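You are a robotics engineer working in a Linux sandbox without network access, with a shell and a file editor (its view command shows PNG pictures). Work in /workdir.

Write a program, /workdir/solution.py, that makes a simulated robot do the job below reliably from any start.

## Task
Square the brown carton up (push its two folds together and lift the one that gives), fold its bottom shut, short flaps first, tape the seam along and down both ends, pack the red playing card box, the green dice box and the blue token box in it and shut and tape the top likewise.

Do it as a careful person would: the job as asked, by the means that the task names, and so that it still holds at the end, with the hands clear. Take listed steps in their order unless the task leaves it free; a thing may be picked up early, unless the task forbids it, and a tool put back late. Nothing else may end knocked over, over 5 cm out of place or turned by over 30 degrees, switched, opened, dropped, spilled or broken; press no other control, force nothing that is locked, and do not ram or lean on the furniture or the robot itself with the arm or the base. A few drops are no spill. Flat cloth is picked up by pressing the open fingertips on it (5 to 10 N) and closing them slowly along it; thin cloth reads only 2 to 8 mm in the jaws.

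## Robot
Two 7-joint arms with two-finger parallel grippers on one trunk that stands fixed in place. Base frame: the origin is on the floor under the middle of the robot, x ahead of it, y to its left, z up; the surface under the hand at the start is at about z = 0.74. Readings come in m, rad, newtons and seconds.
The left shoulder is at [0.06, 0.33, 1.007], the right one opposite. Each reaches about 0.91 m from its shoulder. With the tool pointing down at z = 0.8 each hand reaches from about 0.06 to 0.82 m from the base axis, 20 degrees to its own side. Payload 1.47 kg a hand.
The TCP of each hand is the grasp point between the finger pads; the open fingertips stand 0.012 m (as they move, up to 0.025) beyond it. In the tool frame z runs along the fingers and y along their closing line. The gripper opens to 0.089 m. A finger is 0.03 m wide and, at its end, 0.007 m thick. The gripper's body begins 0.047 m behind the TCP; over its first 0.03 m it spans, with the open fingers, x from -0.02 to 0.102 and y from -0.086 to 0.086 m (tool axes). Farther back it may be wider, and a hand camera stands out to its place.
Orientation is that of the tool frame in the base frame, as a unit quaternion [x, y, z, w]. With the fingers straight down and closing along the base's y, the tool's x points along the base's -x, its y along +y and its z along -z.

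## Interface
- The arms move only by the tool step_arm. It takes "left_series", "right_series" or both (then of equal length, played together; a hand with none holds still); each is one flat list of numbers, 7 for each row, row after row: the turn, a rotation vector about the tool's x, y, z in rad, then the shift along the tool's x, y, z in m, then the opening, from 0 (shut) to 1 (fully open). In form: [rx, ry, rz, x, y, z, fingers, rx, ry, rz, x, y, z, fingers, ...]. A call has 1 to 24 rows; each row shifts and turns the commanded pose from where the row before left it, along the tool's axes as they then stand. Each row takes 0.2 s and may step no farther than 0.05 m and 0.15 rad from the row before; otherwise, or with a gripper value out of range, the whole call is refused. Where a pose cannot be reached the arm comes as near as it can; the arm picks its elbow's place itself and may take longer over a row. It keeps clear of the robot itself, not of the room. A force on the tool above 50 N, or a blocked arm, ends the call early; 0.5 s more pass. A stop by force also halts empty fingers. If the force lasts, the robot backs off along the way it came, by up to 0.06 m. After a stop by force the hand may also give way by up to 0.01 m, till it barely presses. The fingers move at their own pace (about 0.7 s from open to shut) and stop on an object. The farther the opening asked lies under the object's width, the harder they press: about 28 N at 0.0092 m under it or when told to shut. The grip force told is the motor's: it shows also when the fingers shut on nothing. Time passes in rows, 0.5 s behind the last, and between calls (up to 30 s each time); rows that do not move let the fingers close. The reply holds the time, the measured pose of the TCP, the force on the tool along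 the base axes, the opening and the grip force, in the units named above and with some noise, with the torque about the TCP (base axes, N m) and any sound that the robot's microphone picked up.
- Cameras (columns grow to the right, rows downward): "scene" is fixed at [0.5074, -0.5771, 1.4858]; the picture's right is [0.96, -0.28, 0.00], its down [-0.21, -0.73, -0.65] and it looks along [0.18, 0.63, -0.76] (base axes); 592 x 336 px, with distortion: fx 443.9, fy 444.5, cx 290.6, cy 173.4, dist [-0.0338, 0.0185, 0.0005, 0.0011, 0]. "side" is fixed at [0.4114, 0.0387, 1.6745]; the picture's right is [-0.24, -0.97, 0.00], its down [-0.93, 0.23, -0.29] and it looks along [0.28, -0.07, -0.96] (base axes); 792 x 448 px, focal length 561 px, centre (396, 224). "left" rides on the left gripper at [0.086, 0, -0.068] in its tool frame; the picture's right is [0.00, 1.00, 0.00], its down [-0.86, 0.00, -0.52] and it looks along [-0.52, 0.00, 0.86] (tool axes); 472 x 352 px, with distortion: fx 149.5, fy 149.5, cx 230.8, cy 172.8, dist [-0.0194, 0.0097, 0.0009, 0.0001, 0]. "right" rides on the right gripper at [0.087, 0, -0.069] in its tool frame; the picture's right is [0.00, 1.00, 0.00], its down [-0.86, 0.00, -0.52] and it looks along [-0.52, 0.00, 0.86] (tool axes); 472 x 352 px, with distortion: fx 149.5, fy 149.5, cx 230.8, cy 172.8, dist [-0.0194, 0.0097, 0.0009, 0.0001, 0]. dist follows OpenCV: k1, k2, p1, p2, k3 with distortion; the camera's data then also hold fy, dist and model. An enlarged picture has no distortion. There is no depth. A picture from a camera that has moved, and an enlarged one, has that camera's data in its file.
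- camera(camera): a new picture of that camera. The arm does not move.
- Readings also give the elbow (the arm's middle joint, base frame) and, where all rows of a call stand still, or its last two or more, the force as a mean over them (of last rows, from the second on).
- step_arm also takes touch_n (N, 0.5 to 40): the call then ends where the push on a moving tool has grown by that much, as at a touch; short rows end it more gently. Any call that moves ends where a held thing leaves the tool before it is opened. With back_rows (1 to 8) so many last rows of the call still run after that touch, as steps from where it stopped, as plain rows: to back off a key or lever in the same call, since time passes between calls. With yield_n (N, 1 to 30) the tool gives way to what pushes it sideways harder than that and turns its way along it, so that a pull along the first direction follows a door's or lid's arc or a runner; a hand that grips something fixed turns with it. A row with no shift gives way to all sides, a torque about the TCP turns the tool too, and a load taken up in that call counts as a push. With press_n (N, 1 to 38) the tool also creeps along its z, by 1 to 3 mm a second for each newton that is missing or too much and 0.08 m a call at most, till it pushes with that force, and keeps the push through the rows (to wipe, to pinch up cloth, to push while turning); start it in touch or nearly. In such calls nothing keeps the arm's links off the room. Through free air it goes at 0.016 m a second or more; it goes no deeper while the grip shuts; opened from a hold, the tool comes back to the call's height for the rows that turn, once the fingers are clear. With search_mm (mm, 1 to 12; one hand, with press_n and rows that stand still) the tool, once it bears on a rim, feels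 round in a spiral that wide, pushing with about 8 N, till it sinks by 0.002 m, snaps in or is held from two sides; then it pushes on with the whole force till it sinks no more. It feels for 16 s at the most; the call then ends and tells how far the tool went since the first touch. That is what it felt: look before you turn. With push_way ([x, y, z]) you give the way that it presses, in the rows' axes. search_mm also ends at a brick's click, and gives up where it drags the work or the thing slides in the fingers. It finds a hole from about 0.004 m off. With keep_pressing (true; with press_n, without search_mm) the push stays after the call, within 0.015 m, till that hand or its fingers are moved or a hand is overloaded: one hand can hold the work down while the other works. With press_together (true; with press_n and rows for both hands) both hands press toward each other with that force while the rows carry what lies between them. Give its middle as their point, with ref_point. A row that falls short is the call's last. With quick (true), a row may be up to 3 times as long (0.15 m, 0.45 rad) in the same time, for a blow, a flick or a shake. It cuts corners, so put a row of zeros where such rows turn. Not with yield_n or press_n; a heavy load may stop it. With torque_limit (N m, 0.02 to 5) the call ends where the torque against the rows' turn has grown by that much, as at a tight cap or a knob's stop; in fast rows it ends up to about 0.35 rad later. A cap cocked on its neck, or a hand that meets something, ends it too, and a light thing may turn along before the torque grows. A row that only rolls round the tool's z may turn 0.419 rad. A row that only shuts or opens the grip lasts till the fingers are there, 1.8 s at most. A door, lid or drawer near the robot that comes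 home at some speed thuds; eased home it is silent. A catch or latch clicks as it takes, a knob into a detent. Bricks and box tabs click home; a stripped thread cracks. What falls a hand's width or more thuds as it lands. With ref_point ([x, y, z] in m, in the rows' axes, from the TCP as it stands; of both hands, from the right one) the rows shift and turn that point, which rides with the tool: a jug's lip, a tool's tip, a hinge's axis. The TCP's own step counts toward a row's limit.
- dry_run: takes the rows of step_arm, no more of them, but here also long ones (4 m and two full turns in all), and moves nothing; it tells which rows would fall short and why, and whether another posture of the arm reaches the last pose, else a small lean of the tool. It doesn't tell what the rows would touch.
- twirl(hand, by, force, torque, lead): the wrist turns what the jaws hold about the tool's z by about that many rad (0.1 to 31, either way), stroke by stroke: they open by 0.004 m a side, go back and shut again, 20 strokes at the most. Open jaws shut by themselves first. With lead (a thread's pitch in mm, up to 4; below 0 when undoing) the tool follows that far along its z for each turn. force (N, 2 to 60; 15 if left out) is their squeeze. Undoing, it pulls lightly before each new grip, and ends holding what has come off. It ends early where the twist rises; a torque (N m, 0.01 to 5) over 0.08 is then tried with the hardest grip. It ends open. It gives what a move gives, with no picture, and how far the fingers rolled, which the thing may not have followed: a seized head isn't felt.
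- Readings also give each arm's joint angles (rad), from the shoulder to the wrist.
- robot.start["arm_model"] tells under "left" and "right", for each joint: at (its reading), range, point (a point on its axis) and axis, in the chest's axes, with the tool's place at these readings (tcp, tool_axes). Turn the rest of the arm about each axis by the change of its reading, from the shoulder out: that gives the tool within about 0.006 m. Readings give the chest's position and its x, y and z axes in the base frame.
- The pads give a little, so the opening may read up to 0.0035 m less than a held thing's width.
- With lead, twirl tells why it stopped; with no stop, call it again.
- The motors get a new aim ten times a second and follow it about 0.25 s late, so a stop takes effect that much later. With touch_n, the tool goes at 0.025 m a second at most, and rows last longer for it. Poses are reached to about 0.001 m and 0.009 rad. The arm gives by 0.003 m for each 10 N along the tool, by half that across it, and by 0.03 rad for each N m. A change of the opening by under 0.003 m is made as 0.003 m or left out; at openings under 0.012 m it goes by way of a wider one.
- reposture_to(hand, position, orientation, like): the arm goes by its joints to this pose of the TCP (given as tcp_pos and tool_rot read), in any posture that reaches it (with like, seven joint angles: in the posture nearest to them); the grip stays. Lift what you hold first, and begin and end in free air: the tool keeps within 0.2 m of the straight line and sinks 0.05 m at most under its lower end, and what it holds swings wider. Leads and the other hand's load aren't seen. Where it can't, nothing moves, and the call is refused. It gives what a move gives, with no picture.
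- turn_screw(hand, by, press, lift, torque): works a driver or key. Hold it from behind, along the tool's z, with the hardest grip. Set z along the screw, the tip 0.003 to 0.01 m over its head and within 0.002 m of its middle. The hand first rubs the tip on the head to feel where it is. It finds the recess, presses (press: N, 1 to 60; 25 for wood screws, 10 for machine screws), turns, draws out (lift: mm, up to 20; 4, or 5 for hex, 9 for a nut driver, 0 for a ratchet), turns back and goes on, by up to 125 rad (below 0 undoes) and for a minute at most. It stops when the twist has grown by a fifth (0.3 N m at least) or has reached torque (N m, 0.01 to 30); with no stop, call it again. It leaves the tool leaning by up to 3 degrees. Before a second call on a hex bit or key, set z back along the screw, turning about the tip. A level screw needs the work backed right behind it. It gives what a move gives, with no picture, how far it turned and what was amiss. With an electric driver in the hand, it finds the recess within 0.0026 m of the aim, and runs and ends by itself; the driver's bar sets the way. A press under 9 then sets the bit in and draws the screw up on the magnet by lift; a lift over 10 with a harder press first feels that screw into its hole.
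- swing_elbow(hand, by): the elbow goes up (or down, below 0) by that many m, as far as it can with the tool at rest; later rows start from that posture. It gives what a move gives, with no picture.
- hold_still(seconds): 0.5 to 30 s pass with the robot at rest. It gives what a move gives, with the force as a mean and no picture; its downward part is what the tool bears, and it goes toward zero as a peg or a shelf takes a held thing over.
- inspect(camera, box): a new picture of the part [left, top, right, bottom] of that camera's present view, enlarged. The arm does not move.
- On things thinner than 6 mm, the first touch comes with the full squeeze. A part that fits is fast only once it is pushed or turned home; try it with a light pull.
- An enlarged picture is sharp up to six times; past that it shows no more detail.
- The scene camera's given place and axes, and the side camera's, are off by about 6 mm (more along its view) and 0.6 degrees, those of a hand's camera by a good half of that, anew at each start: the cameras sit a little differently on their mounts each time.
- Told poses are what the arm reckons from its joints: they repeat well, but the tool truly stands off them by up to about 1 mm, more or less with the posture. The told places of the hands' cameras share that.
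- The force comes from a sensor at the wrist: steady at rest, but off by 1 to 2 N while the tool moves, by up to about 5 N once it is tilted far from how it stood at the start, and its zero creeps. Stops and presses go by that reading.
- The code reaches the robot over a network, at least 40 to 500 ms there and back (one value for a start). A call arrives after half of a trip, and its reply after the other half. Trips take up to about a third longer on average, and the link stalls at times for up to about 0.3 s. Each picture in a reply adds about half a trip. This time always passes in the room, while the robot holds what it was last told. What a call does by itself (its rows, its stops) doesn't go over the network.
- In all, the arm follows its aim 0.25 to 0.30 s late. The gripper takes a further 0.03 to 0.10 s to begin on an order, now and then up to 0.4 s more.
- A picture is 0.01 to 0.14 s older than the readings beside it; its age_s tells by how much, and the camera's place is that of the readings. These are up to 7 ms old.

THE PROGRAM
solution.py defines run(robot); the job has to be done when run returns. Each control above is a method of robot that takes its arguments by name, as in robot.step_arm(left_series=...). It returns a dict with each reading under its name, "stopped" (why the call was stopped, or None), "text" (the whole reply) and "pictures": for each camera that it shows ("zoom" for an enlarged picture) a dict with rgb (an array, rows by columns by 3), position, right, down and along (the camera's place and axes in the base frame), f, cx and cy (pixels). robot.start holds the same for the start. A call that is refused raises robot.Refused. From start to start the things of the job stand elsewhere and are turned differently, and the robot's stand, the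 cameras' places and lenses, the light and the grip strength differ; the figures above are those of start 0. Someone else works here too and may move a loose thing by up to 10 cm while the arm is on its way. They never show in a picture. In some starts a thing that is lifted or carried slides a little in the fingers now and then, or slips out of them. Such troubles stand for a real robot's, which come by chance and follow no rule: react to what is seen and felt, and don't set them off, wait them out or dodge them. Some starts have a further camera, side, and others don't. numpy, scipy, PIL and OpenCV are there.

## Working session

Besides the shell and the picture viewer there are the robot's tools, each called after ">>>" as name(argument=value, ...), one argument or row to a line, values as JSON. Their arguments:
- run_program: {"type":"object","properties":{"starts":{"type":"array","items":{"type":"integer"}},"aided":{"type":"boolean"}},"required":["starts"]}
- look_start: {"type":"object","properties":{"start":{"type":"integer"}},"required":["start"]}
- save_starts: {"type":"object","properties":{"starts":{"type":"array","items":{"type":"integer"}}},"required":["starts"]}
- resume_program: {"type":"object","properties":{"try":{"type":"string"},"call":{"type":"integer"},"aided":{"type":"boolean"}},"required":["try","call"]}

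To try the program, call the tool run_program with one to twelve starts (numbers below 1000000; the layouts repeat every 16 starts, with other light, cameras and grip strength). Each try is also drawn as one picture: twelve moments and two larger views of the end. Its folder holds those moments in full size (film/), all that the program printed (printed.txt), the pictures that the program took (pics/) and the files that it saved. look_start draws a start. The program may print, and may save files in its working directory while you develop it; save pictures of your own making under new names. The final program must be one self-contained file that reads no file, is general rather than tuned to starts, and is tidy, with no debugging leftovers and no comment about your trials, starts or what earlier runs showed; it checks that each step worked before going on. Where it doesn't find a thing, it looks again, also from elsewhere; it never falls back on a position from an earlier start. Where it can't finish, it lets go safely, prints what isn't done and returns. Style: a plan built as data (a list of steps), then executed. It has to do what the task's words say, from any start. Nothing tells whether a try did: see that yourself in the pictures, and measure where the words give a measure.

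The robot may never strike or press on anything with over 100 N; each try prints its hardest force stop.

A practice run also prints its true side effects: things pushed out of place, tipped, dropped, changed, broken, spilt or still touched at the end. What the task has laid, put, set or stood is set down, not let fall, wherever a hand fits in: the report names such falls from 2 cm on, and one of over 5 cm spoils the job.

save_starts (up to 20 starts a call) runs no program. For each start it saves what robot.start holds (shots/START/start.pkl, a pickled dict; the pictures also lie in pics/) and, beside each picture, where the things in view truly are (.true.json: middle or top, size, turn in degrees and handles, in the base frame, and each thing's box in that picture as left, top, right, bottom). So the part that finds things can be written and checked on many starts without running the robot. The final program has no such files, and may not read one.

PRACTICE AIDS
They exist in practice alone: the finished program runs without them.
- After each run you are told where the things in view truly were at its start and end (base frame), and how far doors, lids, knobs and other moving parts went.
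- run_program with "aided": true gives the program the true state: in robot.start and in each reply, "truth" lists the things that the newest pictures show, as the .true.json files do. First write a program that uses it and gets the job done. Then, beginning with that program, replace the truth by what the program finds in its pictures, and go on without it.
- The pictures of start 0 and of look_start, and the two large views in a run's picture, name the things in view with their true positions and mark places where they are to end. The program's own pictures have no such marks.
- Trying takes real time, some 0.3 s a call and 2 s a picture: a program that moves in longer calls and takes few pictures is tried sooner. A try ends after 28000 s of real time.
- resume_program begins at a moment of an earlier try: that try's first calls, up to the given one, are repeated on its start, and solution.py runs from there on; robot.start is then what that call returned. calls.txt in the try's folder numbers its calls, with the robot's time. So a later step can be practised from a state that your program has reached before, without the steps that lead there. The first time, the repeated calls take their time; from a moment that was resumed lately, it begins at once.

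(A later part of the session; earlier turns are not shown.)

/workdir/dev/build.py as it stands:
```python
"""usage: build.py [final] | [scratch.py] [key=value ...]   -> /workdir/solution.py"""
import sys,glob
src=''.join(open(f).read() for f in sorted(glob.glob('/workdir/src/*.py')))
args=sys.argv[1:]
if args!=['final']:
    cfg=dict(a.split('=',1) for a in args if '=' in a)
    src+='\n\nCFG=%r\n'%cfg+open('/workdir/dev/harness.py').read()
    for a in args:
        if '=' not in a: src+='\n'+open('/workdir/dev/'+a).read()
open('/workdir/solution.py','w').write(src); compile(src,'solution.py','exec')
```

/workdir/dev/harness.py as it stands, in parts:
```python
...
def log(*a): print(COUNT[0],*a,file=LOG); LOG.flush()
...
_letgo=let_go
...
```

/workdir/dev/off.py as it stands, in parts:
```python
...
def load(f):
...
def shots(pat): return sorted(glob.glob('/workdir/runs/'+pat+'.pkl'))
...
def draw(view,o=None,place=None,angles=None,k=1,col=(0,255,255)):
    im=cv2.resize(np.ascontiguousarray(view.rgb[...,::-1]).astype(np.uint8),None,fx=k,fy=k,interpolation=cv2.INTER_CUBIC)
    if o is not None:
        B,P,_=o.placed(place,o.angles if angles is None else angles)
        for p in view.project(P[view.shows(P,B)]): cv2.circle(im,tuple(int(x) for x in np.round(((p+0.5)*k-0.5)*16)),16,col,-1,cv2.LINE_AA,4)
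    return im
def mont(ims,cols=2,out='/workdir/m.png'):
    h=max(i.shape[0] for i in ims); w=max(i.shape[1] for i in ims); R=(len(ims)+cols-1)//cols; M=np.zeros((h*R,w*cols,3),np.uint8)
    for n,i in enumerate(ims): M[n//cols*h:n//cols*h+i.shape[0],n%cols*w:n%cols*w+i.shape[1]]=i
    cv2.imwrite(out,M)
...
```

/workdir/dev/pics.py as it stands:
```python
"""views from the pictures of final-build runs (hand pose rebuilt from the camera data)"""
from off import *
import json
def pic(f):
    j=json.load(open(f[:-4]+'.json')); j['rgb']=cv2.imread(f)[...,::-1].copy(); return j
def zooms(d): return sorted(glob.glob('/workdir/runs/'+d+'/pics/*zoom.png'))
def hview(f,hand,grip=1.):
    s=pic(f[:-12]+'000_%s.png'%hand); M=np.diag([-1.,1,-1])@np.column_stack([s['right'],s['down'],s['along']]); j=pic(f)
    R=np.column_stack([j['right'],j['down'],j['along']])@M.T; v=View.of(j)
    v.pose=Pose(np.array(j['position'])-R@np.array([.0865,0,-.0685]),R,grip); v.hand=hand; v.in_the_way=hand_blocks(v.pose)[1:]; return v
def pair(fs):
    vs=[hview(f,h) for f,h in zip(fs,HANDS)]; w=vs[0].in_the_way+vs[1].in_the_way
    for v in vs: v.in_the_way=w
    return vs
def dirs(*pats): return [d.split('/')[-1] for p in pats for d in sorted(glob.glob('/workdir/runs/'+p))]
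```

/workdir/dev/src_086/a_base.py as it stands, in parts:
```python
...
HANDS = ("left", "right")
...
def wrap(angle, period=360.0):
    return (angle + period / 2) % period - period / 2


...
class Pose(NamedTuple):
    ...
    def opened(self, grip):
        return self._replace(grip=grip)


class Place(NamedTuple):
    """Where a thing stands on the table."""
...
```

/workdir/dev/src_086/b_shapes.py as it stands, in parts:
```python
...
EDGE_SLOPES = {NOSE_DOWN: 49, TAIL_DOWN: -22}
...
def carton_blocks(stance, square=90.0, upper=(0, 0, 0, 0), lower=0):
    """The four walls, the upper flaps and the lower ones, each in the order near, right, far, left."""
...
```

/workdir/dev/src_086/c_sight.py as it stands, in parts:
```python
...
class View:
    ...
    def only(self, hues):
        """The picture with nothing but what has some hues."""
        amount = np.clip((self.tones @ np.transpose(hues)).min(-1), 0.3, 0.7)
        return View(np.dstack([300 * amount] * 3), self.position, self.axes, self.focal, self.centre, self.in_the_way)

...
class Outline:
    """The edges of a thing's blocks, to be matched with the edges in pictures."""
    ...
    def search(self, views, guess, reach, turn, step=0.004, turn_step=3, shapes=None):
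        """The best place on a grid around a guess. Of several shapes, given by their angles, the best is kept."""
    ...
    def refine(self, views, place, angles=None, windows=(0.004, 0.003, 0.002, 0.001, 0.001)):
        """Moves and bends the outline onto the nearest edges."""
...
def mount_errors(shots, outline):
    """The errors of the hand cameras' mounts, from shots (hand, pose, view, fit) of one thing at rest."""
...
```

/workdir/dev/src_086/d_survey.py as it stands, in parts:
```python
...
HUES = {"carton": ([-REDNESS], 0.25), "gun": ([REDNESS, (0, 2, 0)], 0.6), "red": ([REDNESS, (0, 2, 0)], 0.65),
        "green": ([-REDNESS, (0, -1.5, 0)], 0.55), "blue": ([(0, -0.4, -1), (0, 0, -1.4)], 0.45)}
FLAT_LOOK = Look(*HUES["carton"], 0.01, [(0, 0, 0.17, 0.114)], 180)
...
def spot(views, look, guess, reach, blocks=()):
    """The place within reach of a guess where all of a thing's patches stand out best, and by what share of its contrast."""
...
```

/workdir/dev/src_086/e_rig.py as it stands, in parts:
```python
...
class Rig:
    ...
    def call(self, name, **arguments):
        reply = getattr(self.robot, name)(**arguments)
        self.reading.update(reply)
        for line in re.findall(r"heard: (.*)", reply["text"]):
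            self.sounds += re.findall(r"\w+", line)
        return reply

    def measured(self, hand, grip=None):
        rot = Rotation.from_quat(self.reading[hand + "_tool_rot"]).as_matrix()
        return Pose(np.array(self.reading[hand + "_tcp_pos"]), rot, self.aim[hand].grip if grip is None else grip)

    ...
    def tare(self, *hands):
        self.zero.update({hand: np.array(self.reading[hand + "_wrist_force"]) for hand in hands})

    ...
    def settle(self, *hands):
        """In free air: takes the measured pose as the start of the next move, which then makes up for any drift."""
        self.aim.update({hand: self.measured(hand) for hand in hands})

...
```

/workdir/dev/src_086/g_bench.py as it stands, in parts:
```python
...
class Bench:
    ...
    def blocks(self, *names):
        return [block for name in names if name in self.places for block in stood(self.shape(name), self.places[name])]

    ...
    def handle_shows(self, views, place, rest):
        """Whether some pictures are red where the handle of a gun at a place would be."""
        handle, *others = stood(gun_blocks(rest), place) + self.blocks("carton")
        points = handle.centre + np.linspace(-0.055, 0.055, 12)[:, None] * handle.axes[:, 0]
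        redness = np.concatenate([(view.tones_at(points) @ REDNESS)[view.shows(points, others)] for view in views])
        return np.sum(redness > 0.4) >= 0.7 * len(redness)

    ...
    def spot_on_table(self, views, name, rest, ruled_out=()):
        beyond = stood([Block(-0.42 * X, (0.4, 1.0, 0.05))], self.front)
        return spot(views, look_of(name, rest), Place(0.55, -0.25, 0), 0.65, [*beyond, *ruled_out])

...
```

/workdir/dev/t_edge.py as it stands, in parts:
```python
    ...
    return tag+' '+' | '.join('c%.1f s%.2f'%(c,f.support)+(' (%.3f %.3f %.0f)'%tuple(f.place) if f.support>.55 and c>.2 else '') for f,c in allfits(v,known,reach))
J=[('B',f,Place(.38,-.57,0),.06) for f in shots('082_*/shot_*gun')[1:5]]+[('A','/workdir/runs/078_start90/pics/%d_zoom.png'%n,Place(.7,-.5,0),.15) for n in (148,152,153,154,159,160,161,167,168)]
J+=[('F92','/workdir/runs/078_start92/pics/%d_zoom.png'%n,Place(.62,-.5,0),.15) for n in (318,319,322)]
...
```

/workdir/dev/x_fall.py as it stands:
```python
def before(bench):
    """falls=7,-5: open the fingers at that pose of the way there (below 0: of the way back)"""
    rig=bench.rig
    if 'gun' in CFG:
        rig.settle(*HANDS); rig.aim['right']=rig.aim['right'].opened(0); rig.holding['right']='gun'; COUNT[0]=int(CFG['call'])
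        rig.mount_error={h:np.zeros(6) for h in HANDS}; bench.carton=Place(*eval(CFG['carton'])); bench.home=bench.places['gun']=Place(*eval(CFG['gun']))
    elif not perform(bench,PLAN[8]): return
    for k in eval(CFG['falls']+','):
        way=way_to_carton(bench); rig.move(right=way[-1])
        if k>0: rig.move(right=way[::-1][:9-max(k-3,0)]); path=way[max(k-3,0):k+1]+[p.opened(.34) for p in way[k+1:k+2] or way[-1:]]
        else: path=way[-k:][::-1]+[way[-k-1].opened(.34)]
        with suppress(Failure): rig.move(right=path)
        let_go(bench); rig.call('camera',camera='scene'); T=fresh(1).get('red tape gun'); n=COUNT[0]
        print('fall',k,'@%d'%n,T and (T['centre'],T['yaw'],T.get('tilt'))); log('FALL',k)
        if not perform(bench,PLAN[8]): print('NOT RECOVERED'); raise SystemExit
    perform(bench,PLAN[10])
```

>>> run_program(
  starts=[92,93],
)

```text
start 92: the program ran to its end; ended at 834 s after 425 calls; force stops 0; side effects: none; picture: runs/086_start92/film.png
truly, at the start (base frame, m): brown carton middle [0.565, -0.1, 0.742], turned -63.0 degrees; red playing card box middle [0.437, 0.129, 0.75], turned 11.0 degrees; brown carton inside top [0.53, -0.119, 0.813], turned -63.0 degrees; green dice box middle [0.557, 0.087, 0.758], turned 60.0 degrees; blue token box middle [0.654, 0.13, 0.756], turned -141.0 degrees; brown carton back bottom flap middle [0.557, -0.262, 0.751], turned to 0.0 degrees (shut 90.0, open 0.0); brown carton back wall middle [0.629, -0.225, 0.751], turned to 178.0 degrees (shut 90.0, open 0.0); brown carton front bottom flap middle [0.493, -0.138, 0.742], turned to 0.0 degrees (shut 90.0, open 0.0); brown carton left bottom flap middle [0.482, -0.109, 0.748], turned to 0.0 degrees (shut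 90.0, open 0.0); brown carton left wall middle [0.551, -0.074, 0.748], turned to 2.0 degrees (shut 90.0, open 0.0); brown carton back top flap middle [0.702, -0.187, 0.751], turned to 0.0 degrees (shut 90.0, open 0.0); brown carton front top flap middle [0.637, -0.063, 0.742], turned to 0.0 degrees (shut 90.0, open 0.0); brown carton left top flap middle [0.62, -0.038, 0.748], turned to 0.0 degrees (shut 90.0, open 0.0); red tape gun middle [0.658, -0.417, 0.769], turned -3.0 degrees; valve spool middle [0.562, -0.608, 0.764], turned -82.0 degrees; white washer middle [0.643, -0.597, 0.758], turned 98.0 degrees
truly, at the end (base frame, m): brown carton middle [0.536, -0.177, 0.787], turned -70.0 degrees; red playing card box middle [0.471, -0.199, 0.753], turned -70.0 degrees; brown carton inside top [0.468, -0.202, 0.748], turned -70.0 degrees; green dice box middle [0.432, -0.214, 0.781], turned -160.0 degrees; blue token box middle [0.499, -0.19, 0.779], turned -70.0 degrees; brown carton right top flap middle [0.491, -0.263, 0.828], turned to 92.3 degrees (shut 90.0, open 0.0); brown carton left top flap middle [0.444, -0.139, 0.827], turned to 93.4 degrees (shut 90.0, open 0.0); brown carton front top flap middle [0.502, -0.19, 0.833], turned to 90.4 degrees (shut 90.0, open 0.0); brown carton back top flap middle [0.433, -0.212, 0.833], turned to 90.5 degrees (shut 90.0, open 0.0); brown carton right wall middle [0.503, -0.296, 0.787], turned to 91.0 degrees (shut 90.0, open 0.0); brown carton left wall middle [0.433, -0.105, 0.787], turned to 91.0 degrees (shut 90.0, open 0.0); brown carton back wall middle [0.4, -0.224, 0.787], turned to 89.0 degrees (shut 90.0, open 0.0); brown carton left bottom flap middle [0.444, -0.139, 0.745], turned to 89.7 degrees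 (shut 90.0, open 0.0); red tape gun middle [0.67, -0.416, 0.769], turned -2.0 degrees; brown carton front bottom flap middle [0.502, -0.19, 0.742], turned to 90.0 degrees (shut 90.0, open 0.0); brown carton back bottom flap middle [0.433, -0.212, 0.742], turned to 90.0 degrees (shut 90.0, open 0.0)
truly, parts that move: brown carton back bottom flap turns from 90 (shut) to 0 (open) degrees: 0 at the start, 0 to 90.3 on the way, 90 at the end; brown carton back wall turns from 90 (shut) to 0 (open) degrees: 178 at the start, 45 to 178 on the way, 89 at the end; brown carton front bottom flap turns from 90 (shut) to 0 (open) degrees: 0 at the start, 0 to 90.4 on the way, 90 at the end; brown carton left bottom flap turns from 90 (shut) to 0 (open) degrees: 0 at the start, 0 to 164.6 on the way, 89.7 at the end; brown carton left wall turns from 90 (shut) to 0 (open) degrees: 2 at the start, 2 to 135 on the way, 91 at the end; brown carton back top flap turns from 90 (shut) to 0 (open) degrees: 0 at the start, -100.4 to 90.5 on the way, 90.5 at the end; brown carton front top flap turns from 90 (shut) to 0 (open) degrees: 0 at the start, -103.5 to 90.5 on the way, 90.4 at the end; brown carton left top flap turns from 90 (shut) to 0 (open) degrees: 0 at the start, 0 to 169.9 on the way, 93.4 at the end
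fold the top's short flaps: a short flap has sprung back too far
The carton is packed and taped.

start 93: the program ran to its end; ended at 2475 s after 566 calls; force stops 0; side effects: none; picture: runs/086_start93/film.png
truly, at the start (base frame, m): red playing card box middle [0.392, -0.042, 0.75], turned 166.0 degrees; brown carton inside top [0.502, -0.193, 0.813], turned -171.0 degrees; green dice box middle [0.515, -0.038, 0.758], turned 166.0 degrees; blue token box middle [0.654, 0.0, 0.756], turned 64.0 degrees; brown carton back top flap middle [0.384, -0.335, 0.751], turned to 0.0 degrees (shut 90.0, open 0.0); brown carton back wall middle [0.371, -0.255, 0.751], turned to 178.0 degrees (shut 90.0, open 0.0); brown carton front top flap middle [0.522, -0.312, 0.742], turned to 0.0 degrees (shut 90.0, open 0.0); brown carton left top flap middle [0.551, -0.304, 0.748], turned to 0.0 degrees (shut 90.0, open 0.0); red tape gun middle [0.484, -0.533, 0.769], turned 15.0 degrees; brown carton back bottom flap middle [0.357, -0.174, 0.751], turned to 0.0 degrees (shut 90.0, open 0.0); brown carton left wall middle [0.538, -0.227, 0.748], turned to 2.0 degrees (shut 90.0, open 0.0); brown carton front bottom flap middle [0.496, -0.152, 0.742], turned to 0.0 degrees (shut 90.0, open 0.0); brown carton left bottom flap middle [0.526, -0.151, 0.748], turned to 0.0 degrees (shut 90.0, open 0.0)
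truly, at the end (base frame, m): red playing card box middle [0.454, -0.236, 0.753], turned -73.0 degrees; brown carton inside top [0.455, -0.239, 0.748], turned -72.0 degrees; green dice box middle [0.42, -0.248, 0.781], turned -162.0 degrees; blue token box middle [0.485, -0.227, 0.779], turned 107.0 degrees; brown carton left top flap middle [0.433, -0.173, 0.829], turned to 90.0 degrees (shut 90.0, open 0.0); red tape gun middle [0.4, -0.733, 0.792], turned 83.0 degrees; brown carton left wall middle [0.423, -0.139, 0.787], turned to 92.0 degrees (shut 90.0, open 0.0); brown carton back top flap middle [0.419, -0.245, 0.833], turned to 90.3 degrees (shut 90.0, open 0.0); brown carton front top flap middle [0.489, -0.227, 0.833], turned to 90.3 degrees (shut 90.0, open 0.0); white washer middle [0.444, -0.749, 0.758], turned 44.0 degrees; valve spool middle [0.342, -0.741, 0.759], turned -96.0 degrees; faucet lever middle [0.509, -0.754, 0.771], turned -94.0 degrees; brown carton right top flap middle [0.476, -0.299, 0.829], turned to 90.0 degrees (shut 90.0, open 0.0); brown carton back wall middle [0.385, -0.256, 0.787], turned to 88.0 degrees (shut 90.0, open 0.0); valve spool middle [0.358, -0.796, 0.764], turned -94.0 degrees; brown carton left bottom flap middle [0.433, -0.173, 0.745], turned to 89.7 degrees (shut 90.0, open 0.0)
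truly, parts that move: brown carton back top flap turns from 90 (shut) to 0 (open) degrees: 0 at the start, -100.4 to 90.4 on the way, 90.3 at the end; brown carton back wall turns from 90 (shut) to 0 (open) degrees: 178 at the start, 45.2 to 178 on the way, 88 at the end; brown carton front top flap turns from 90 (shut) to 0 (open) degrees: 0 at the start, -103 to 90.3 on the way, 90.3 at the end; brown carton left top flap turns from 90 (shut) to 0 (open) degrees: 0 at the start, 0 to 164.4 on the way, 90 at the end; brown carton back bottom flap turns from 90 (shut) to 0 (open) degrees: 0 at the start, 0 to 90.3 on the way, 90 at the end; brown carton left wall turns from 90 (shut) to 0 (open) degrees: 2 at the start, 2 to 134.8 on the way, 92 at the end; brown carton front bottom flap turns from 90 (shut) to 0 (open) degrees: 0 at the start, 0 to 90.4 on the way, 90 at the end; brown carton left bottom flap turns from 90 (shut) to 0 (open) degrees: 0 at the start, 0 to 166.1 on the way, 89.7 at the end
pack the green dice box: the green dice box is not where it was
tape the top: the tape gun is not between the fingers
tape the top: the hand meets something above the handle
tape the top: the hand meets something above the handle
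tape the top: the hand meets something above the handle
tape the top: the hand meets something above the handle
tape the top: not found: tape gun
Not done: tape the top; put the gun back for good; look the top over; take the hands clear
```

View /workdir/runs/086_start93/film.png

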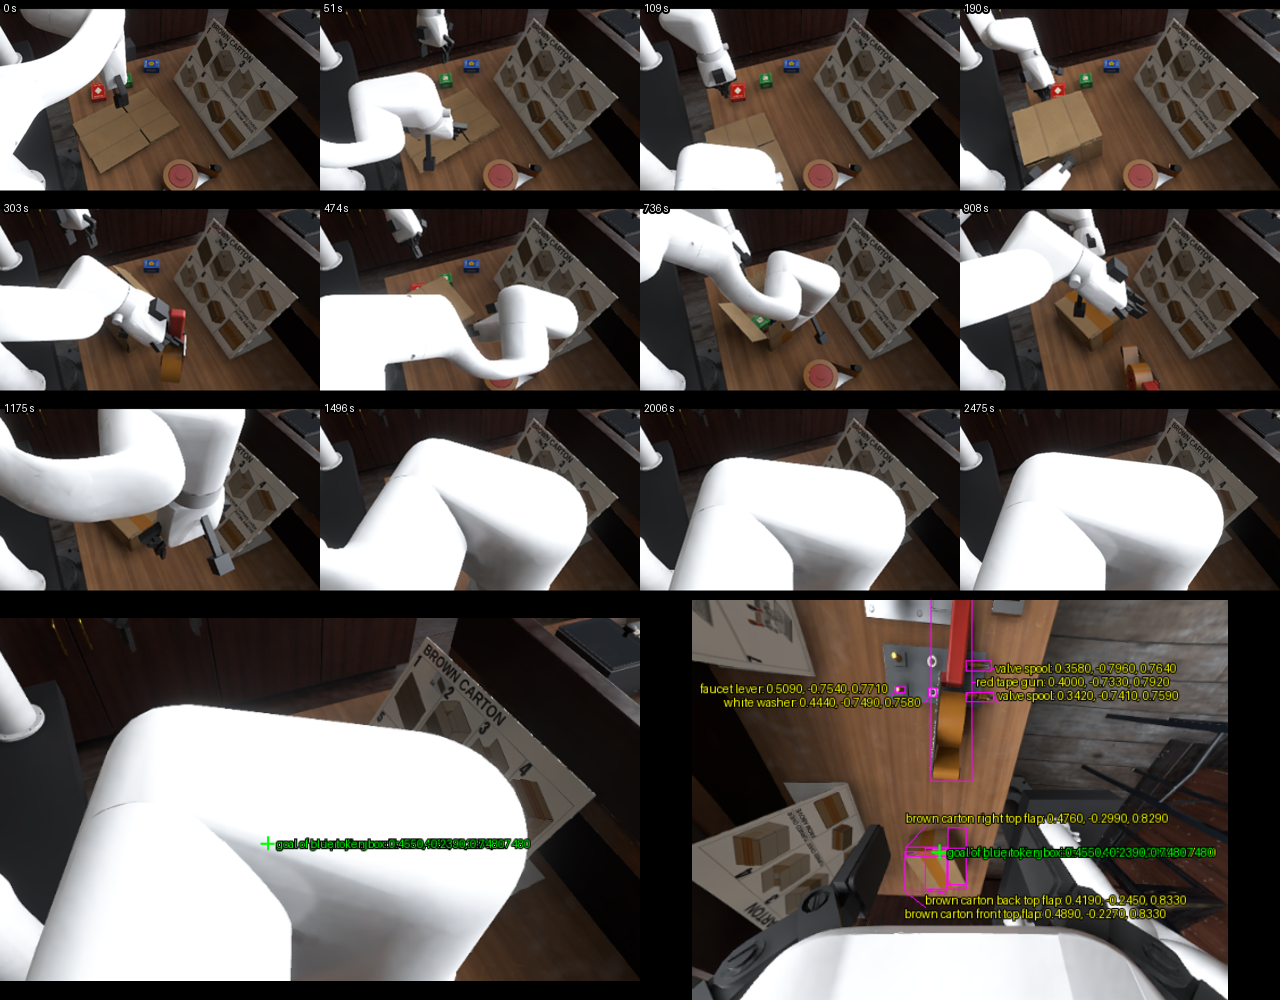

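```bash
cd /workdir; cmp solution.py dev/solution_086.py; awk '$1>=335 && $1<=440 {printf "%s:%s:%s ",$1,$2,substr($4,1,4)}' runs/086_start93/calls.txt; echo; ls runs/086_start93/pics | grep png | tr '\n' ' ' | sed 's/_zoom.png//g'
```

```text
335:745.2:step 336:747.6:step 337:749.0:step 338:753.0:step 339:753.5:insp 340:754.1:insp 341:757.8:step 342:758.2:insp 343:758.9:insp 344:765.3:step 345:767.1:step 346:773.3:step 347:775.6:step 348:778.0:step 349:779.4:step 350:783.4:step 351:783.9:insp 352:784.5:insp 353:787.7:step 354:791.7:step 355:793.5:step 356:794.0:insp 357:796.0:step 358:796.5:insp 359:800.9:step 360:802.5:step 361:805.5:step 362:811.3:step 363:812.5:step 364:814.8:step 365:816.8:step 366:817.2:insp 367:818.0:insp 368:820.7:step 369:823.8:repo 370:825.9:step 371:826.3:insp 372:828.5:step 373:832.3:step 374:834.1:step 375:835.6:step 376:838.4:step 377:840.8:step 378:843.2:step 379:845.6:step 380:847.2:step 381:848.5:step 382:850.1:step 383:851.7:step 384:853.3:step 385:855.5:step 386:857.6:step 387:860.4:step 388:862.8:step 389:864.6:step 390:866.2:step 391:867.8:step 392:870.5:step 393:872.9:step 394:875.7:step 395:878.9:step 396:882.1:step 397:884.9:step 398:886.5:step 399:887.8:step 400:889.2:step 401:891.2:step 402:893.2:step 403:895.2:step 404:897.1:step 405:899.5:step 406:901.1:step 407:902.6:step 408:908.4:step 409:909.4:step 410:911.2:step 411:914.8:step 412:915.2:insp 413:916.8:insp 414:924.2:step 415:927.4:step 416:927.8:insp 417:928.5:insp 418:944.7:insp 419:962.0:insp 420:966.0:step 421:966.5:insp 422:967.1:insp 423:996.7:insp 424:1026.1:insp 425:1046.7:step 426:1047.2:insp 427:1047.8:insp 428:1078.5:insp 429:1109.1:insp 430:1137.9:repo 431:1140.1:step 432:1143.7:step 433:1147.1:step 434:1148.8:step 435:1153.6:step 436:1158.5:repo 437:1161.5:step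 438:1161.9:insp 439:1162.5:insp 440:1175.2:insp 
000_left.png 000_right.png 000_scene.png 000_side.png 004 005 008 009 012 013 016 017 021 022 023 025 026 027 031 032 034 036 044 045 048 049 057 058 061 062 071 072 075 076 099 100 101 103 104 105 106 107 108 110 111 115 116 129 130 133 134 144 145 147 148 157 158 163 166 176 177 181 225 226 230 236 240 241 242 243 245 246 252 253 264 265 267 268 271 272 285 286 288 289 297 298 301 306 312 313 321 325 330 337 341 347 348 355 359 363 370 371 377 379 380 389 390 392 393 402 403 407 409 418 419 423 466 467 470 471 472 473 476 477 478 479 482 483 484 485 495 496 497 499 501 502 503 504 507 508 509 510 520 521 522 523 526 527 528 529 532 533 534 535 547 548 549 550 552 553 554 556 558 559 560 561 573 574 575 576 578 579 580 582 584 585 586 587 597 598 599 600 602 603 604 606 608 609 610 611 621 622 623 624 626 627 628 629 632 633 634 635 
```

```bash
cd /workdir/dev; python - <<'E'
from pics import *
d='/workdir/runs/086_start93/pics/'
ims=[]
for n in (466,471,477,483,496,502,508,521,533):
    im=cv2.imread(d+'%03d_zoom.png'%n); cv2.putText(im,str(n),(5,20),0,.6,(0,255,255),2); ims.append(im)
mont(ims,3)
E
```

```text
(no output)
```

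View /workdir/m.png

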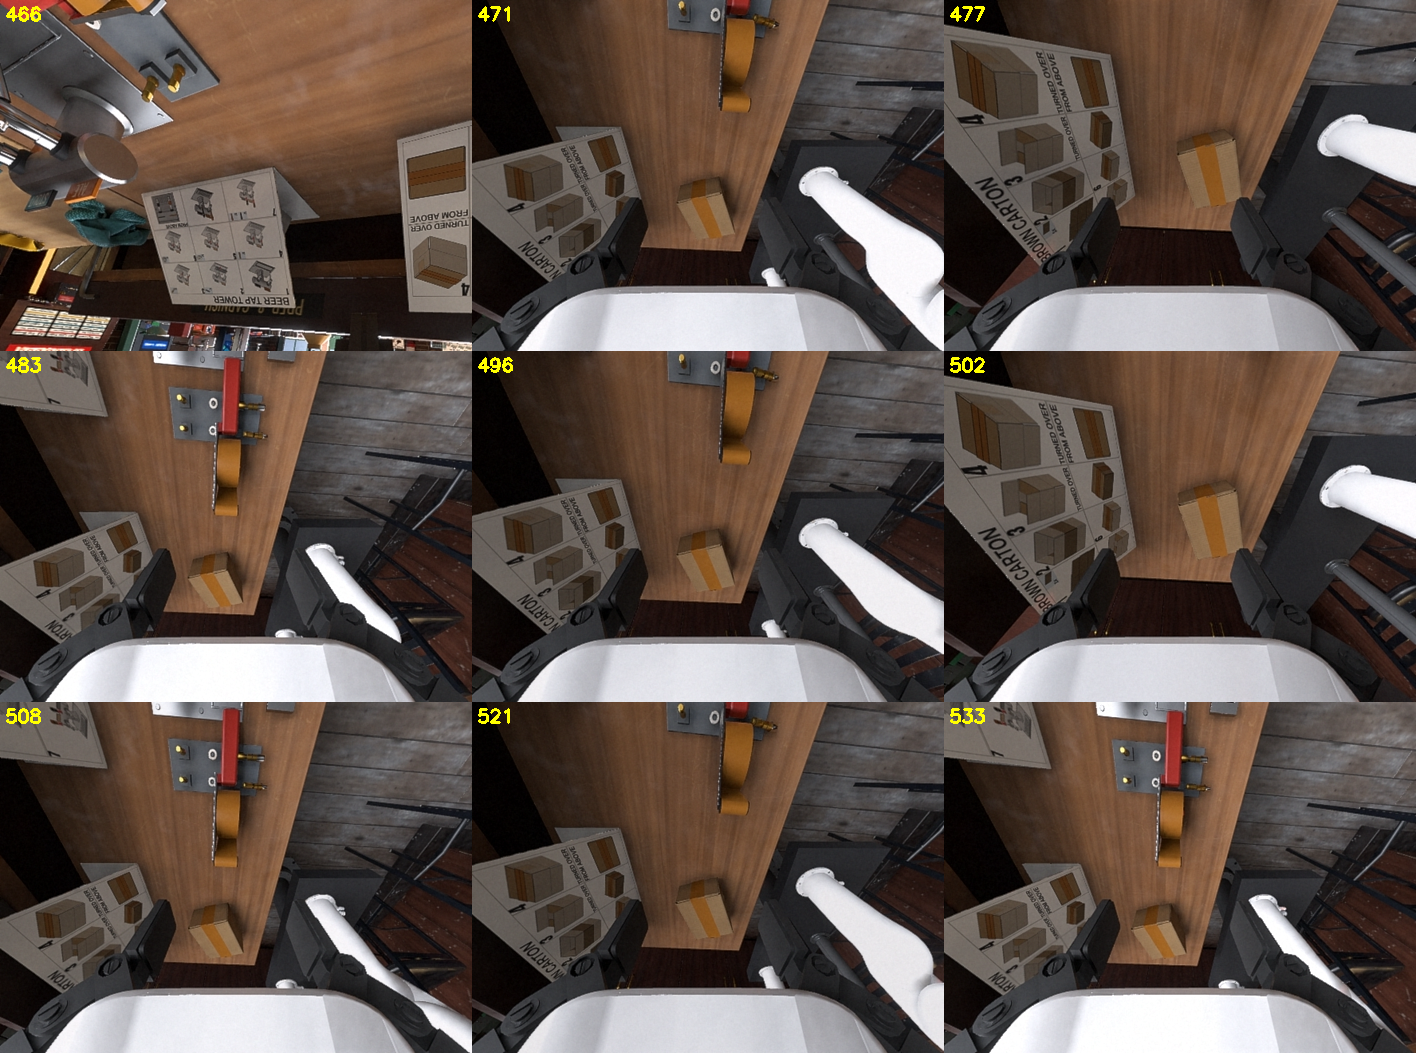

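```bash
cd /workdir/dev; cat x_lost.py; cat flats.py; ls ../runs/065_start29/*.st | tr '\n' ' ' | sed 's#../runs/065_start29/##g'; grep -n "mount_error" ../src/*.py
```

```text
def before(bench):
    rig=bench.rig; rig.lost.add('gun'); rig.holding['right']=None; rig.settle(*HANDS); rig.aim['right']=rig.aim['right'].opened(0); COUNT[0]=int(CFG['call'])
    rig.mount_error={h:np.zeros(6) for h in HANDS}; rig.tare(*HANDS)
    if 'carton' in CFG: bench.carton=Place(*eval(CFG['carton']))
    if 'gun' in CFG: bench.home=bench.places['gun']=Place(*eval(CFG['gun']))
from pics import *
from multiprocessing import Pool
def one(d):
    fs=zooms(d); coarse,fine=(Outline(lambda:carton_blocks('lying',2.,np.zeros(4),0),spacing=s) for s in (.012,.008))
    views=pair(fs[:2]); place,contrast=spot(views,FLAT_LOOK,Place(.55,-.2,0),.35); fit=coarse.refine(views,coarse.search(views,place,.04,180,.008,4))
    flat=fit.place._replace(yaw=wrap(fit.place.yaw+90)-90); out=[]
    for k in (2,4,6):
        for v in pair(fs[k:k+2]): out.append(fine.refine([v],coarse.search([v],flat,.02,6)))
    mid=Place(*np.median([f.place for f in out],0))
    return '%s c%.2f s%.2f yaw%.0f spot%.0f off%.0f | '%(d[-2:],contrast,fit.support,flat.yaw,1e3*place.distance(mid),1e3*flat.distance(mid))+' '.join('%.0f/%.0f/%.0f'%(100*f.support,1e3*f.place.distance(flat),1e3*f.place.distance(mid)) for f in out)
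if __name__=='__main__':
    for r in Pool(4).map(one,dirs(*sys.argv[1:])): print(r)
0.st 1.st 10.st 11.st 12.st 13.st 14.st 15.st 16.st 17.st 18.st 19.st 2.st 20.st 21.st 22.st 23.st 24.st 25.st 3.st 4.st 5.st 6.st 7.st 8.st 9.st ../src/c_sight.py:210:def mount_errors(shots, outline):
../src/e_rig.py:16:        self.mount_error = {hand: np.zeros(6) for hand in HANDS}
../src/e_rig.py:210:        return corrected(view, poses[hand], self.mount_error[hand])
../src/i_flat.py:29:    rig.mount_error = mount_errors(shots, fine)
```

```bash
cd /workdir/dev; cat > mounts.py <<'E'
"""mount errors of a final-build run from its pictures -> dev/mount_RUN.pkl"""
from pics import *
d=sys.argv[1]; fs=zooms(d); coarse,fine=(Outline(lambda:carton_blocks('lying',2.,np.zeros(4),0),spacing=s) for s in (.012,.008))
views=pair(fs[:2]); place,contrast=spot(views,FLAT_LOOK,Place(.55,-.2,0),.35); fit=coarse.refine(views,coarse.search(views,place,.04,180,.008,4))
flat=fit.place._replace(yaw=wrap(fit.place.yaw+90)-90)
S=[(v.hand,v.pose,v,fine.refine([v],coarse.search([v],flat,.02,6))) for k in (2,4,6) for v in pair(fs[k:k+2])]
m=mount_errors(S,fine); print(m); pickle.dump(m,open('/workdir/dev/mount_%s.pkl'%d,'wb'))
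E
python mounts.py 086_start93; python mounts.py 078_start90
cat > x_lost.py <<'E'
def before(bench):
    rig=bench.rig; rig.lost.add('gun'); rig.holding['right']=None; rig.settle(*HANDS); rig.aim['right']=rig.aim['right'].opened(0); COUNT[0]=int(CFG['call'])
    rig.mount_error=pickle.load(open('/workdir/dev/mount_%s.pkl'%CFG['mount'],'rb')); rig.tare(*HANDS)
    if 'carton' in CFG: bench.carton=Place(*eval(CFG['carton']))
    if 'gun' in CFG: bench.home=bench.places['gun']=Place(*eval(CFG['gun']))
    _letgo(bench)
_lg2=let_go
def let_go(b):
    for c in ('right','left'): b.rig.call('camera',camera=c)
    p=b.rig.measured('right'); log('AT',p.pos,p.rot[:,2],p.rot[:,0]); _lg2(b)
E
sed -i "s/rig.mount_error={h:np.zeros(6) for h in HANDS}/rig.mount_error=pickle.load(open('\/workdir\/dev\/mount_%s.pkl'%CFG['mount'],'rb'))/" x_fall.py
python build.py x_lost.py state=065_start29/22 call=408 mount=086_start93 carton=.455,-.239,-72 gun=.484,-.533,15 stop=23 tries=1
```

```text
{'left': array([-0.0008, -0.0008,  0.0102,  0.0029, -0.0044,  0.0016]), 'right': array([-0.0029,  0.0002,  0.0007, -0.0006, -0.0006,  0.0029])}
{'left': array([ 0.0012, -0.0015, -0.0034, -0.0018, -0.0008,  0.0032]), 'right': array([-0.0082, -0.0017,  0.0069,  0.0026, -0.0014, -0.0066])}
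```

>>> resume_program(
  try="086_start93",
  call=408,
  aided=true,
)

```text
start 93: the program ran to its end; ended at 1148 s after 28 calls; force stops 0; side effects: none; picture: runs/087_start93/film.png
truly, at the start (base frame, m): red playing card box middle [0.392, -0.042, 0.75], turned 166.0 degrees; brown carton inside top [0.502, -0.193, 0.813], turned -171.0 degrees; green dice box middle [0.515, -0.038, 0.758], turned 166.0 degrees; blue token box middle [0.654, 0.0, 0.756], turned 64.0 degrees; brown carton back top flap middle [0.384, -0.335, 0.751], turned to 0.0 degrees (shut 90.0, open 0.0); brown carton back wall middle [0.371, -0.255, 0.751], turned to 178.0 degrees (shut 90.0, open 0.0); brown carton front top flap middle [0.522, -0.312, 0.742], turned to 0.0 degrees (shut 90.0, open 0.0); brown carton left top flap middle [0.551, -0.304, 0.748], turned to 0.0 degrees (shut 90.0, open 0.0); red tape gun middle [0.484, -0.533, 0.769], turned 15.0 degrees; brown carton back bottom flap middle [0.357, -0.174, 0.751], turned to 0.0 degrees (shut 90.0, open 0.0); brown carton left wall middle [0.538, -0.227, 0.748], turned to 2.0 degrees (shut 90.0, open 0.0); brown carton front bottom flap middle [0.496, -0.152, 0.742], turned to 0.0 degrees (shut 90.0, open 0.0); brown carton left bottom flap middle [0.526, -0.151, 0.748], turned to 0.0 degrees (shut 90.0, open 0.0)
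truly, at the end (base frame, m): brown carton middle [0.523, -0.216, 0.787], turned -72.0 degrees; red playing card box middle [0.454, -0.236, 0.753], turned -73.0 degrees; brown carton inside top [0.455, -0.239, 0.748], turned -72.0 degrees; green dice box middle [0.42, -0.248, 0.781], turned -162.0 degrees; blue token box middle [0.485, -0.227, 0.779], turned 107.0 degrees; brown carton left top flap middle [0.433, -0.173, 0.829], turned to 90.0 degrees (shut 90.0, open 0.0); red tape gun middle [0.407, -0.718, 0.791], turned 87.0 degrees; valve spool middle [0.359, -0.796, 0.764], turned -94.0 degrees; valve spool middle [0.342, -0.741, 0.759], turned -95.0 degrees; white washer middle [0.441, -0.802, 0.758], turned 86.0 degrees; brown carton left wall middle [0.423, -0.139, 0.787], turned to 92.0 degrees (shut 90.0, open 0.0); brown carton back top flap middle [0.419, -0.245, 0.833], turned to 90.3 degrees (shut 90.0, open 0.0); brown carton front top flap middle [0.489, -0.227, 0.833], turned to 90.3 degrees (shut 90.0, open 0.0); white washer middle [0.446, -0.75, 0.758], turned 130.0 degrees; faucet lever middle [0.506, -0.806, 0.771], turned -94.0 degrees; faucet lever middle [0.509, -0.754, 0.771], turned -94.0 degrees
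truly, parts that move: brown carton back top flap turns from 90 (shut) to 0 (open) degrees: 0 at the start, -100.4 to 90.4 on the way, 90.3 at the end; brown carton back wall turns from 90 (shut) to 0 (open) degrees: 178 at the start, 45.2 to 178 on the way, 88 at the end; brown carton front top flap turns from 90 (shut) to 0 (open) degrees: 0 at the start, -103 to 90.3 on the way, 90.3 at the end; brown carton left top flap turns from 90 (shut) to 0 (open) degrees: 0 at the start, 0 to 164.4 on the way, 90 at the end; brown carton back bottom flap turns from 90 (shut) to 0 (open) degrees: 0 at the start, 0 to 90.3 on the way, 90 at the end; brown carton left wall turns from 90 (shut) to 0 (open) degrees: 2 at the start, 2 to 134.8 on the way, 92 at the end; brown carton front bottom flap turns from 90 (shut) to 0 (open) degrees: 0 at the start, 0 to 90.4 on the way, 90 at the end; brown carton left bottom flap turns from 90 (shut) to 0 (open) degrees: 0 at the start, 0 to 166.1 on the way, 89.7 at the end
put the gun back for good: the hand meets something above the handle
GAVE UP 22 put the gun back for good
22@410 t 1148 real 449
```

```bash
cd /workdir/dev; tail -14 ../runs/087_start93/log.txt | cut -c1-220; python - <<'E'
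from pics import *
fs=sorted(glob.glob('/workdir/runs/087_start93/pics/*.png')); print([f[-14:] for f in fs[-6:]])
L=[f for f in fs if f.endswith(('right.png','left.png'))][-2:]
mont([cv2.resize(cv2.imread(f),None,fx=1.5,fy=1.5) for f in L],2)
E
```

```text
423 SIGHT gun False rest0 [  0.834   0.298 250.   ] err ?
423 SIGHT edge False 0 [ 0.484 -0.533 15.   ] true [[0.402, -0.812, 0.777]] 16s
424 t1036 return_gun>recover_gun>seek L F[-0.4  0.2  0. ] w88.7/0 e1.4 sw15 q[-0.2  1.6  2.6] R F[-0.2  0.6 -0.6] w88.7/0 e1.5 sw1 q[-0.   1.5  0.8] 
427 SIGHT gun False rest0 [  0.994   0.066 180.   ] err 587.0 784.0 93.0
428 SIGHT gun False rest0 [ 0.91  -0.634 80.   ] err 503.0 84.0 -7.0
428 SIGHT edge True 3 [ 0.399 -0.807 86.35 ] true [[0.402, -0.812, 0.777]] 25s
429 t1131 return_gun>recover_gun>raise_tail R F[ 0.3  0.6 -0.6] w88.7/0 e143.9 sw43 q[-0.4  1.8 -2.2] 
430 t1133 return_gun>recover_gun>raise_tail R F[ 0.   0.3 -0.4] w57.6/0 e1.0 sw42 q[-0.4  1.8 -2.2] 
431 t1137 return_gun>recover_gun>raise_tail R F[-0.2  0.3 -0.1] w57.6/0 e1.4 sw47 q[-0.7  1.5 -2.2] 
432 t1140 return_gun>recover_gun>raise_tail R F[-0.7  0.8  1.2] w57.6/0 e35.3 sw46 q[-0.7  1.3 -2.2] TEXT stopped in row 7 (right hand): the force on the tool changed by as much as was asked; the commanded pose now lies 
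434 AT [ 0.3972 -0.8513  0.8022] [ 0.0209  0.1992 -0.9797] [0.0661 0.9775 0.2002]
434 TROUBLE Failure('the hand meets something above the handle') seize_handle:1778<raise_tail:1813<recover_gun:1849<return_gun:1964
435 t1143 let_go>let_go>let_go L F[-0.3  0.   0.4] w88.7/0 e0.8 sw15 q[-0.2  1.6  2.6] R F[-0.2  0.5 -0.9] w57.6/0 e1.8 sw46 q[-0.7  1.4 -2.2] 
436 t1148 let_go>let_go>let_go R F[-0.3  0.9 -0.9] w57.6/0 e4.3 sw45 q[-0.5  1.9 -2.2] 
['s/482_zoom.png', 's/483_zoom.png', 's/484_zoom.png', 's/485_zoom.png', '/491_right.png', 's/492_left.png']
```

View /workdir/m.png

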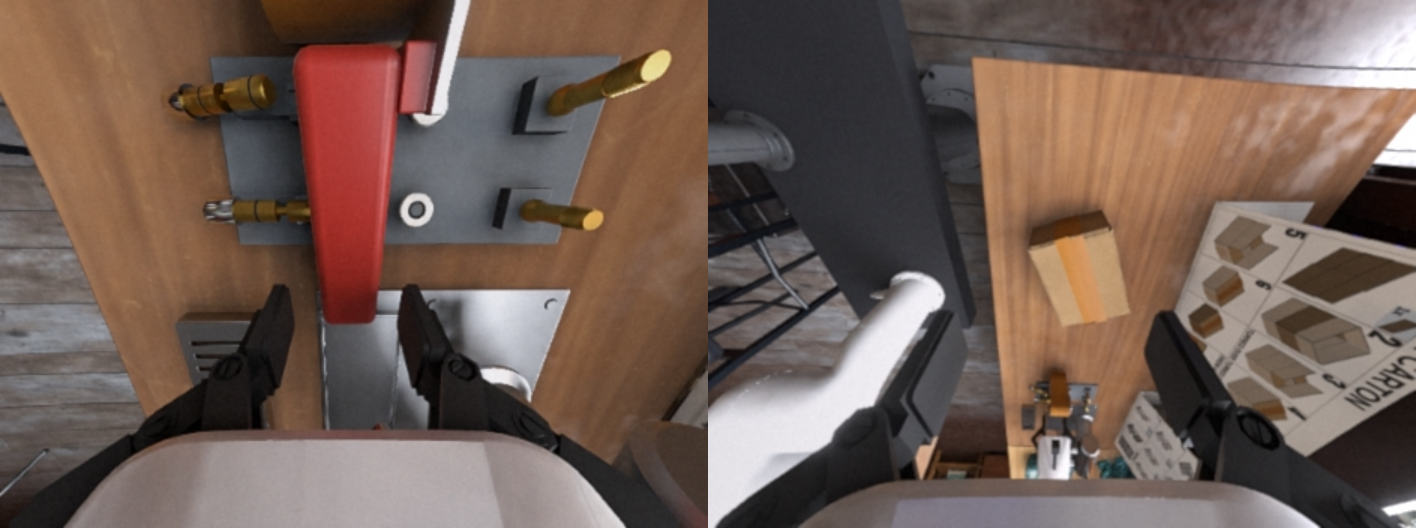

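```bash
cd /workdir/dev; cat > t_edge3.py <<'E'
from pics import *
from multiprocessing import Pool
def one(f):
    d=load(f); b=d['bench']; views=d['views']; reds=[v.only(HUES['gun'][0]) for v in views]; out=f[14:-9]+' n%d'%len(views); ims=[]
    for rest in EDGE_SLOPES:
        o,guess=Outline(partial(gun_blocks,rest)),b.spot_on_table(views,'gun',rest,b.blocks('red'))[0]
        fit=o.refine(views,o.search(views+2*reds,guess,.048,180,.004,5))
        out+=' | r%d %s s%.2f h%d'%(rest,np.round(fit.place,3),fit.support,b.handle_shows(views,fit.place,rest))
        if rest==3 and '087' in f and len(views)>4: mont([draw(v,o,fit.place) for v in views],3)
    return out
if __name__=='__main__':
    for r in Pool(2).map(one,shots('08[57]*/shot_*_edge')): print(r)
E
python t_edge3.py
```

```text
085_start90/shot_0138 n4 | r2 [ 0.484 -0.574 45.954] s0.47 h0 | r3 [ 0.523 -0.519 43.391] s0.70 h1
085_start90/shot_0155 n4 | r2 [ 0.573 -0.475 42.291] s0.78 h1 | r3 [  0.633  -0.4   233.571] s0.55 h0
085_start90/shot_0204 n4 | r2 [ 0.548 -0.503 -7.012] s0.70 h1 | r3 [  0.597  -0.729 243.302] s0.57 h0
085_start90/shot_0250 n4 | r2 [ 0.551 -0.604 34.956] s0.78 h1 | r3 [  0.574  -0.59  214.938] s0.50 h0
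085_start90/shot_0362 n4 | r2 [ 0.544 -0.525 31.894] s0.72 h1 | r3 [ 0.601 -0.514 95.021] s0.52 h0
087_start93/shot_0423 n4 | r2 [  0.938   0.081 -14.666] s0.71 h0 | r3 [  0.97   -0.065 159.871] s0.57 h0
087_start93/shot_0428 n6 | r2 [  0.938   0.081 -14.666] s0.71 h0 | r3 [ 0.399 -0.807 86.35 ] s0.90 h1
```

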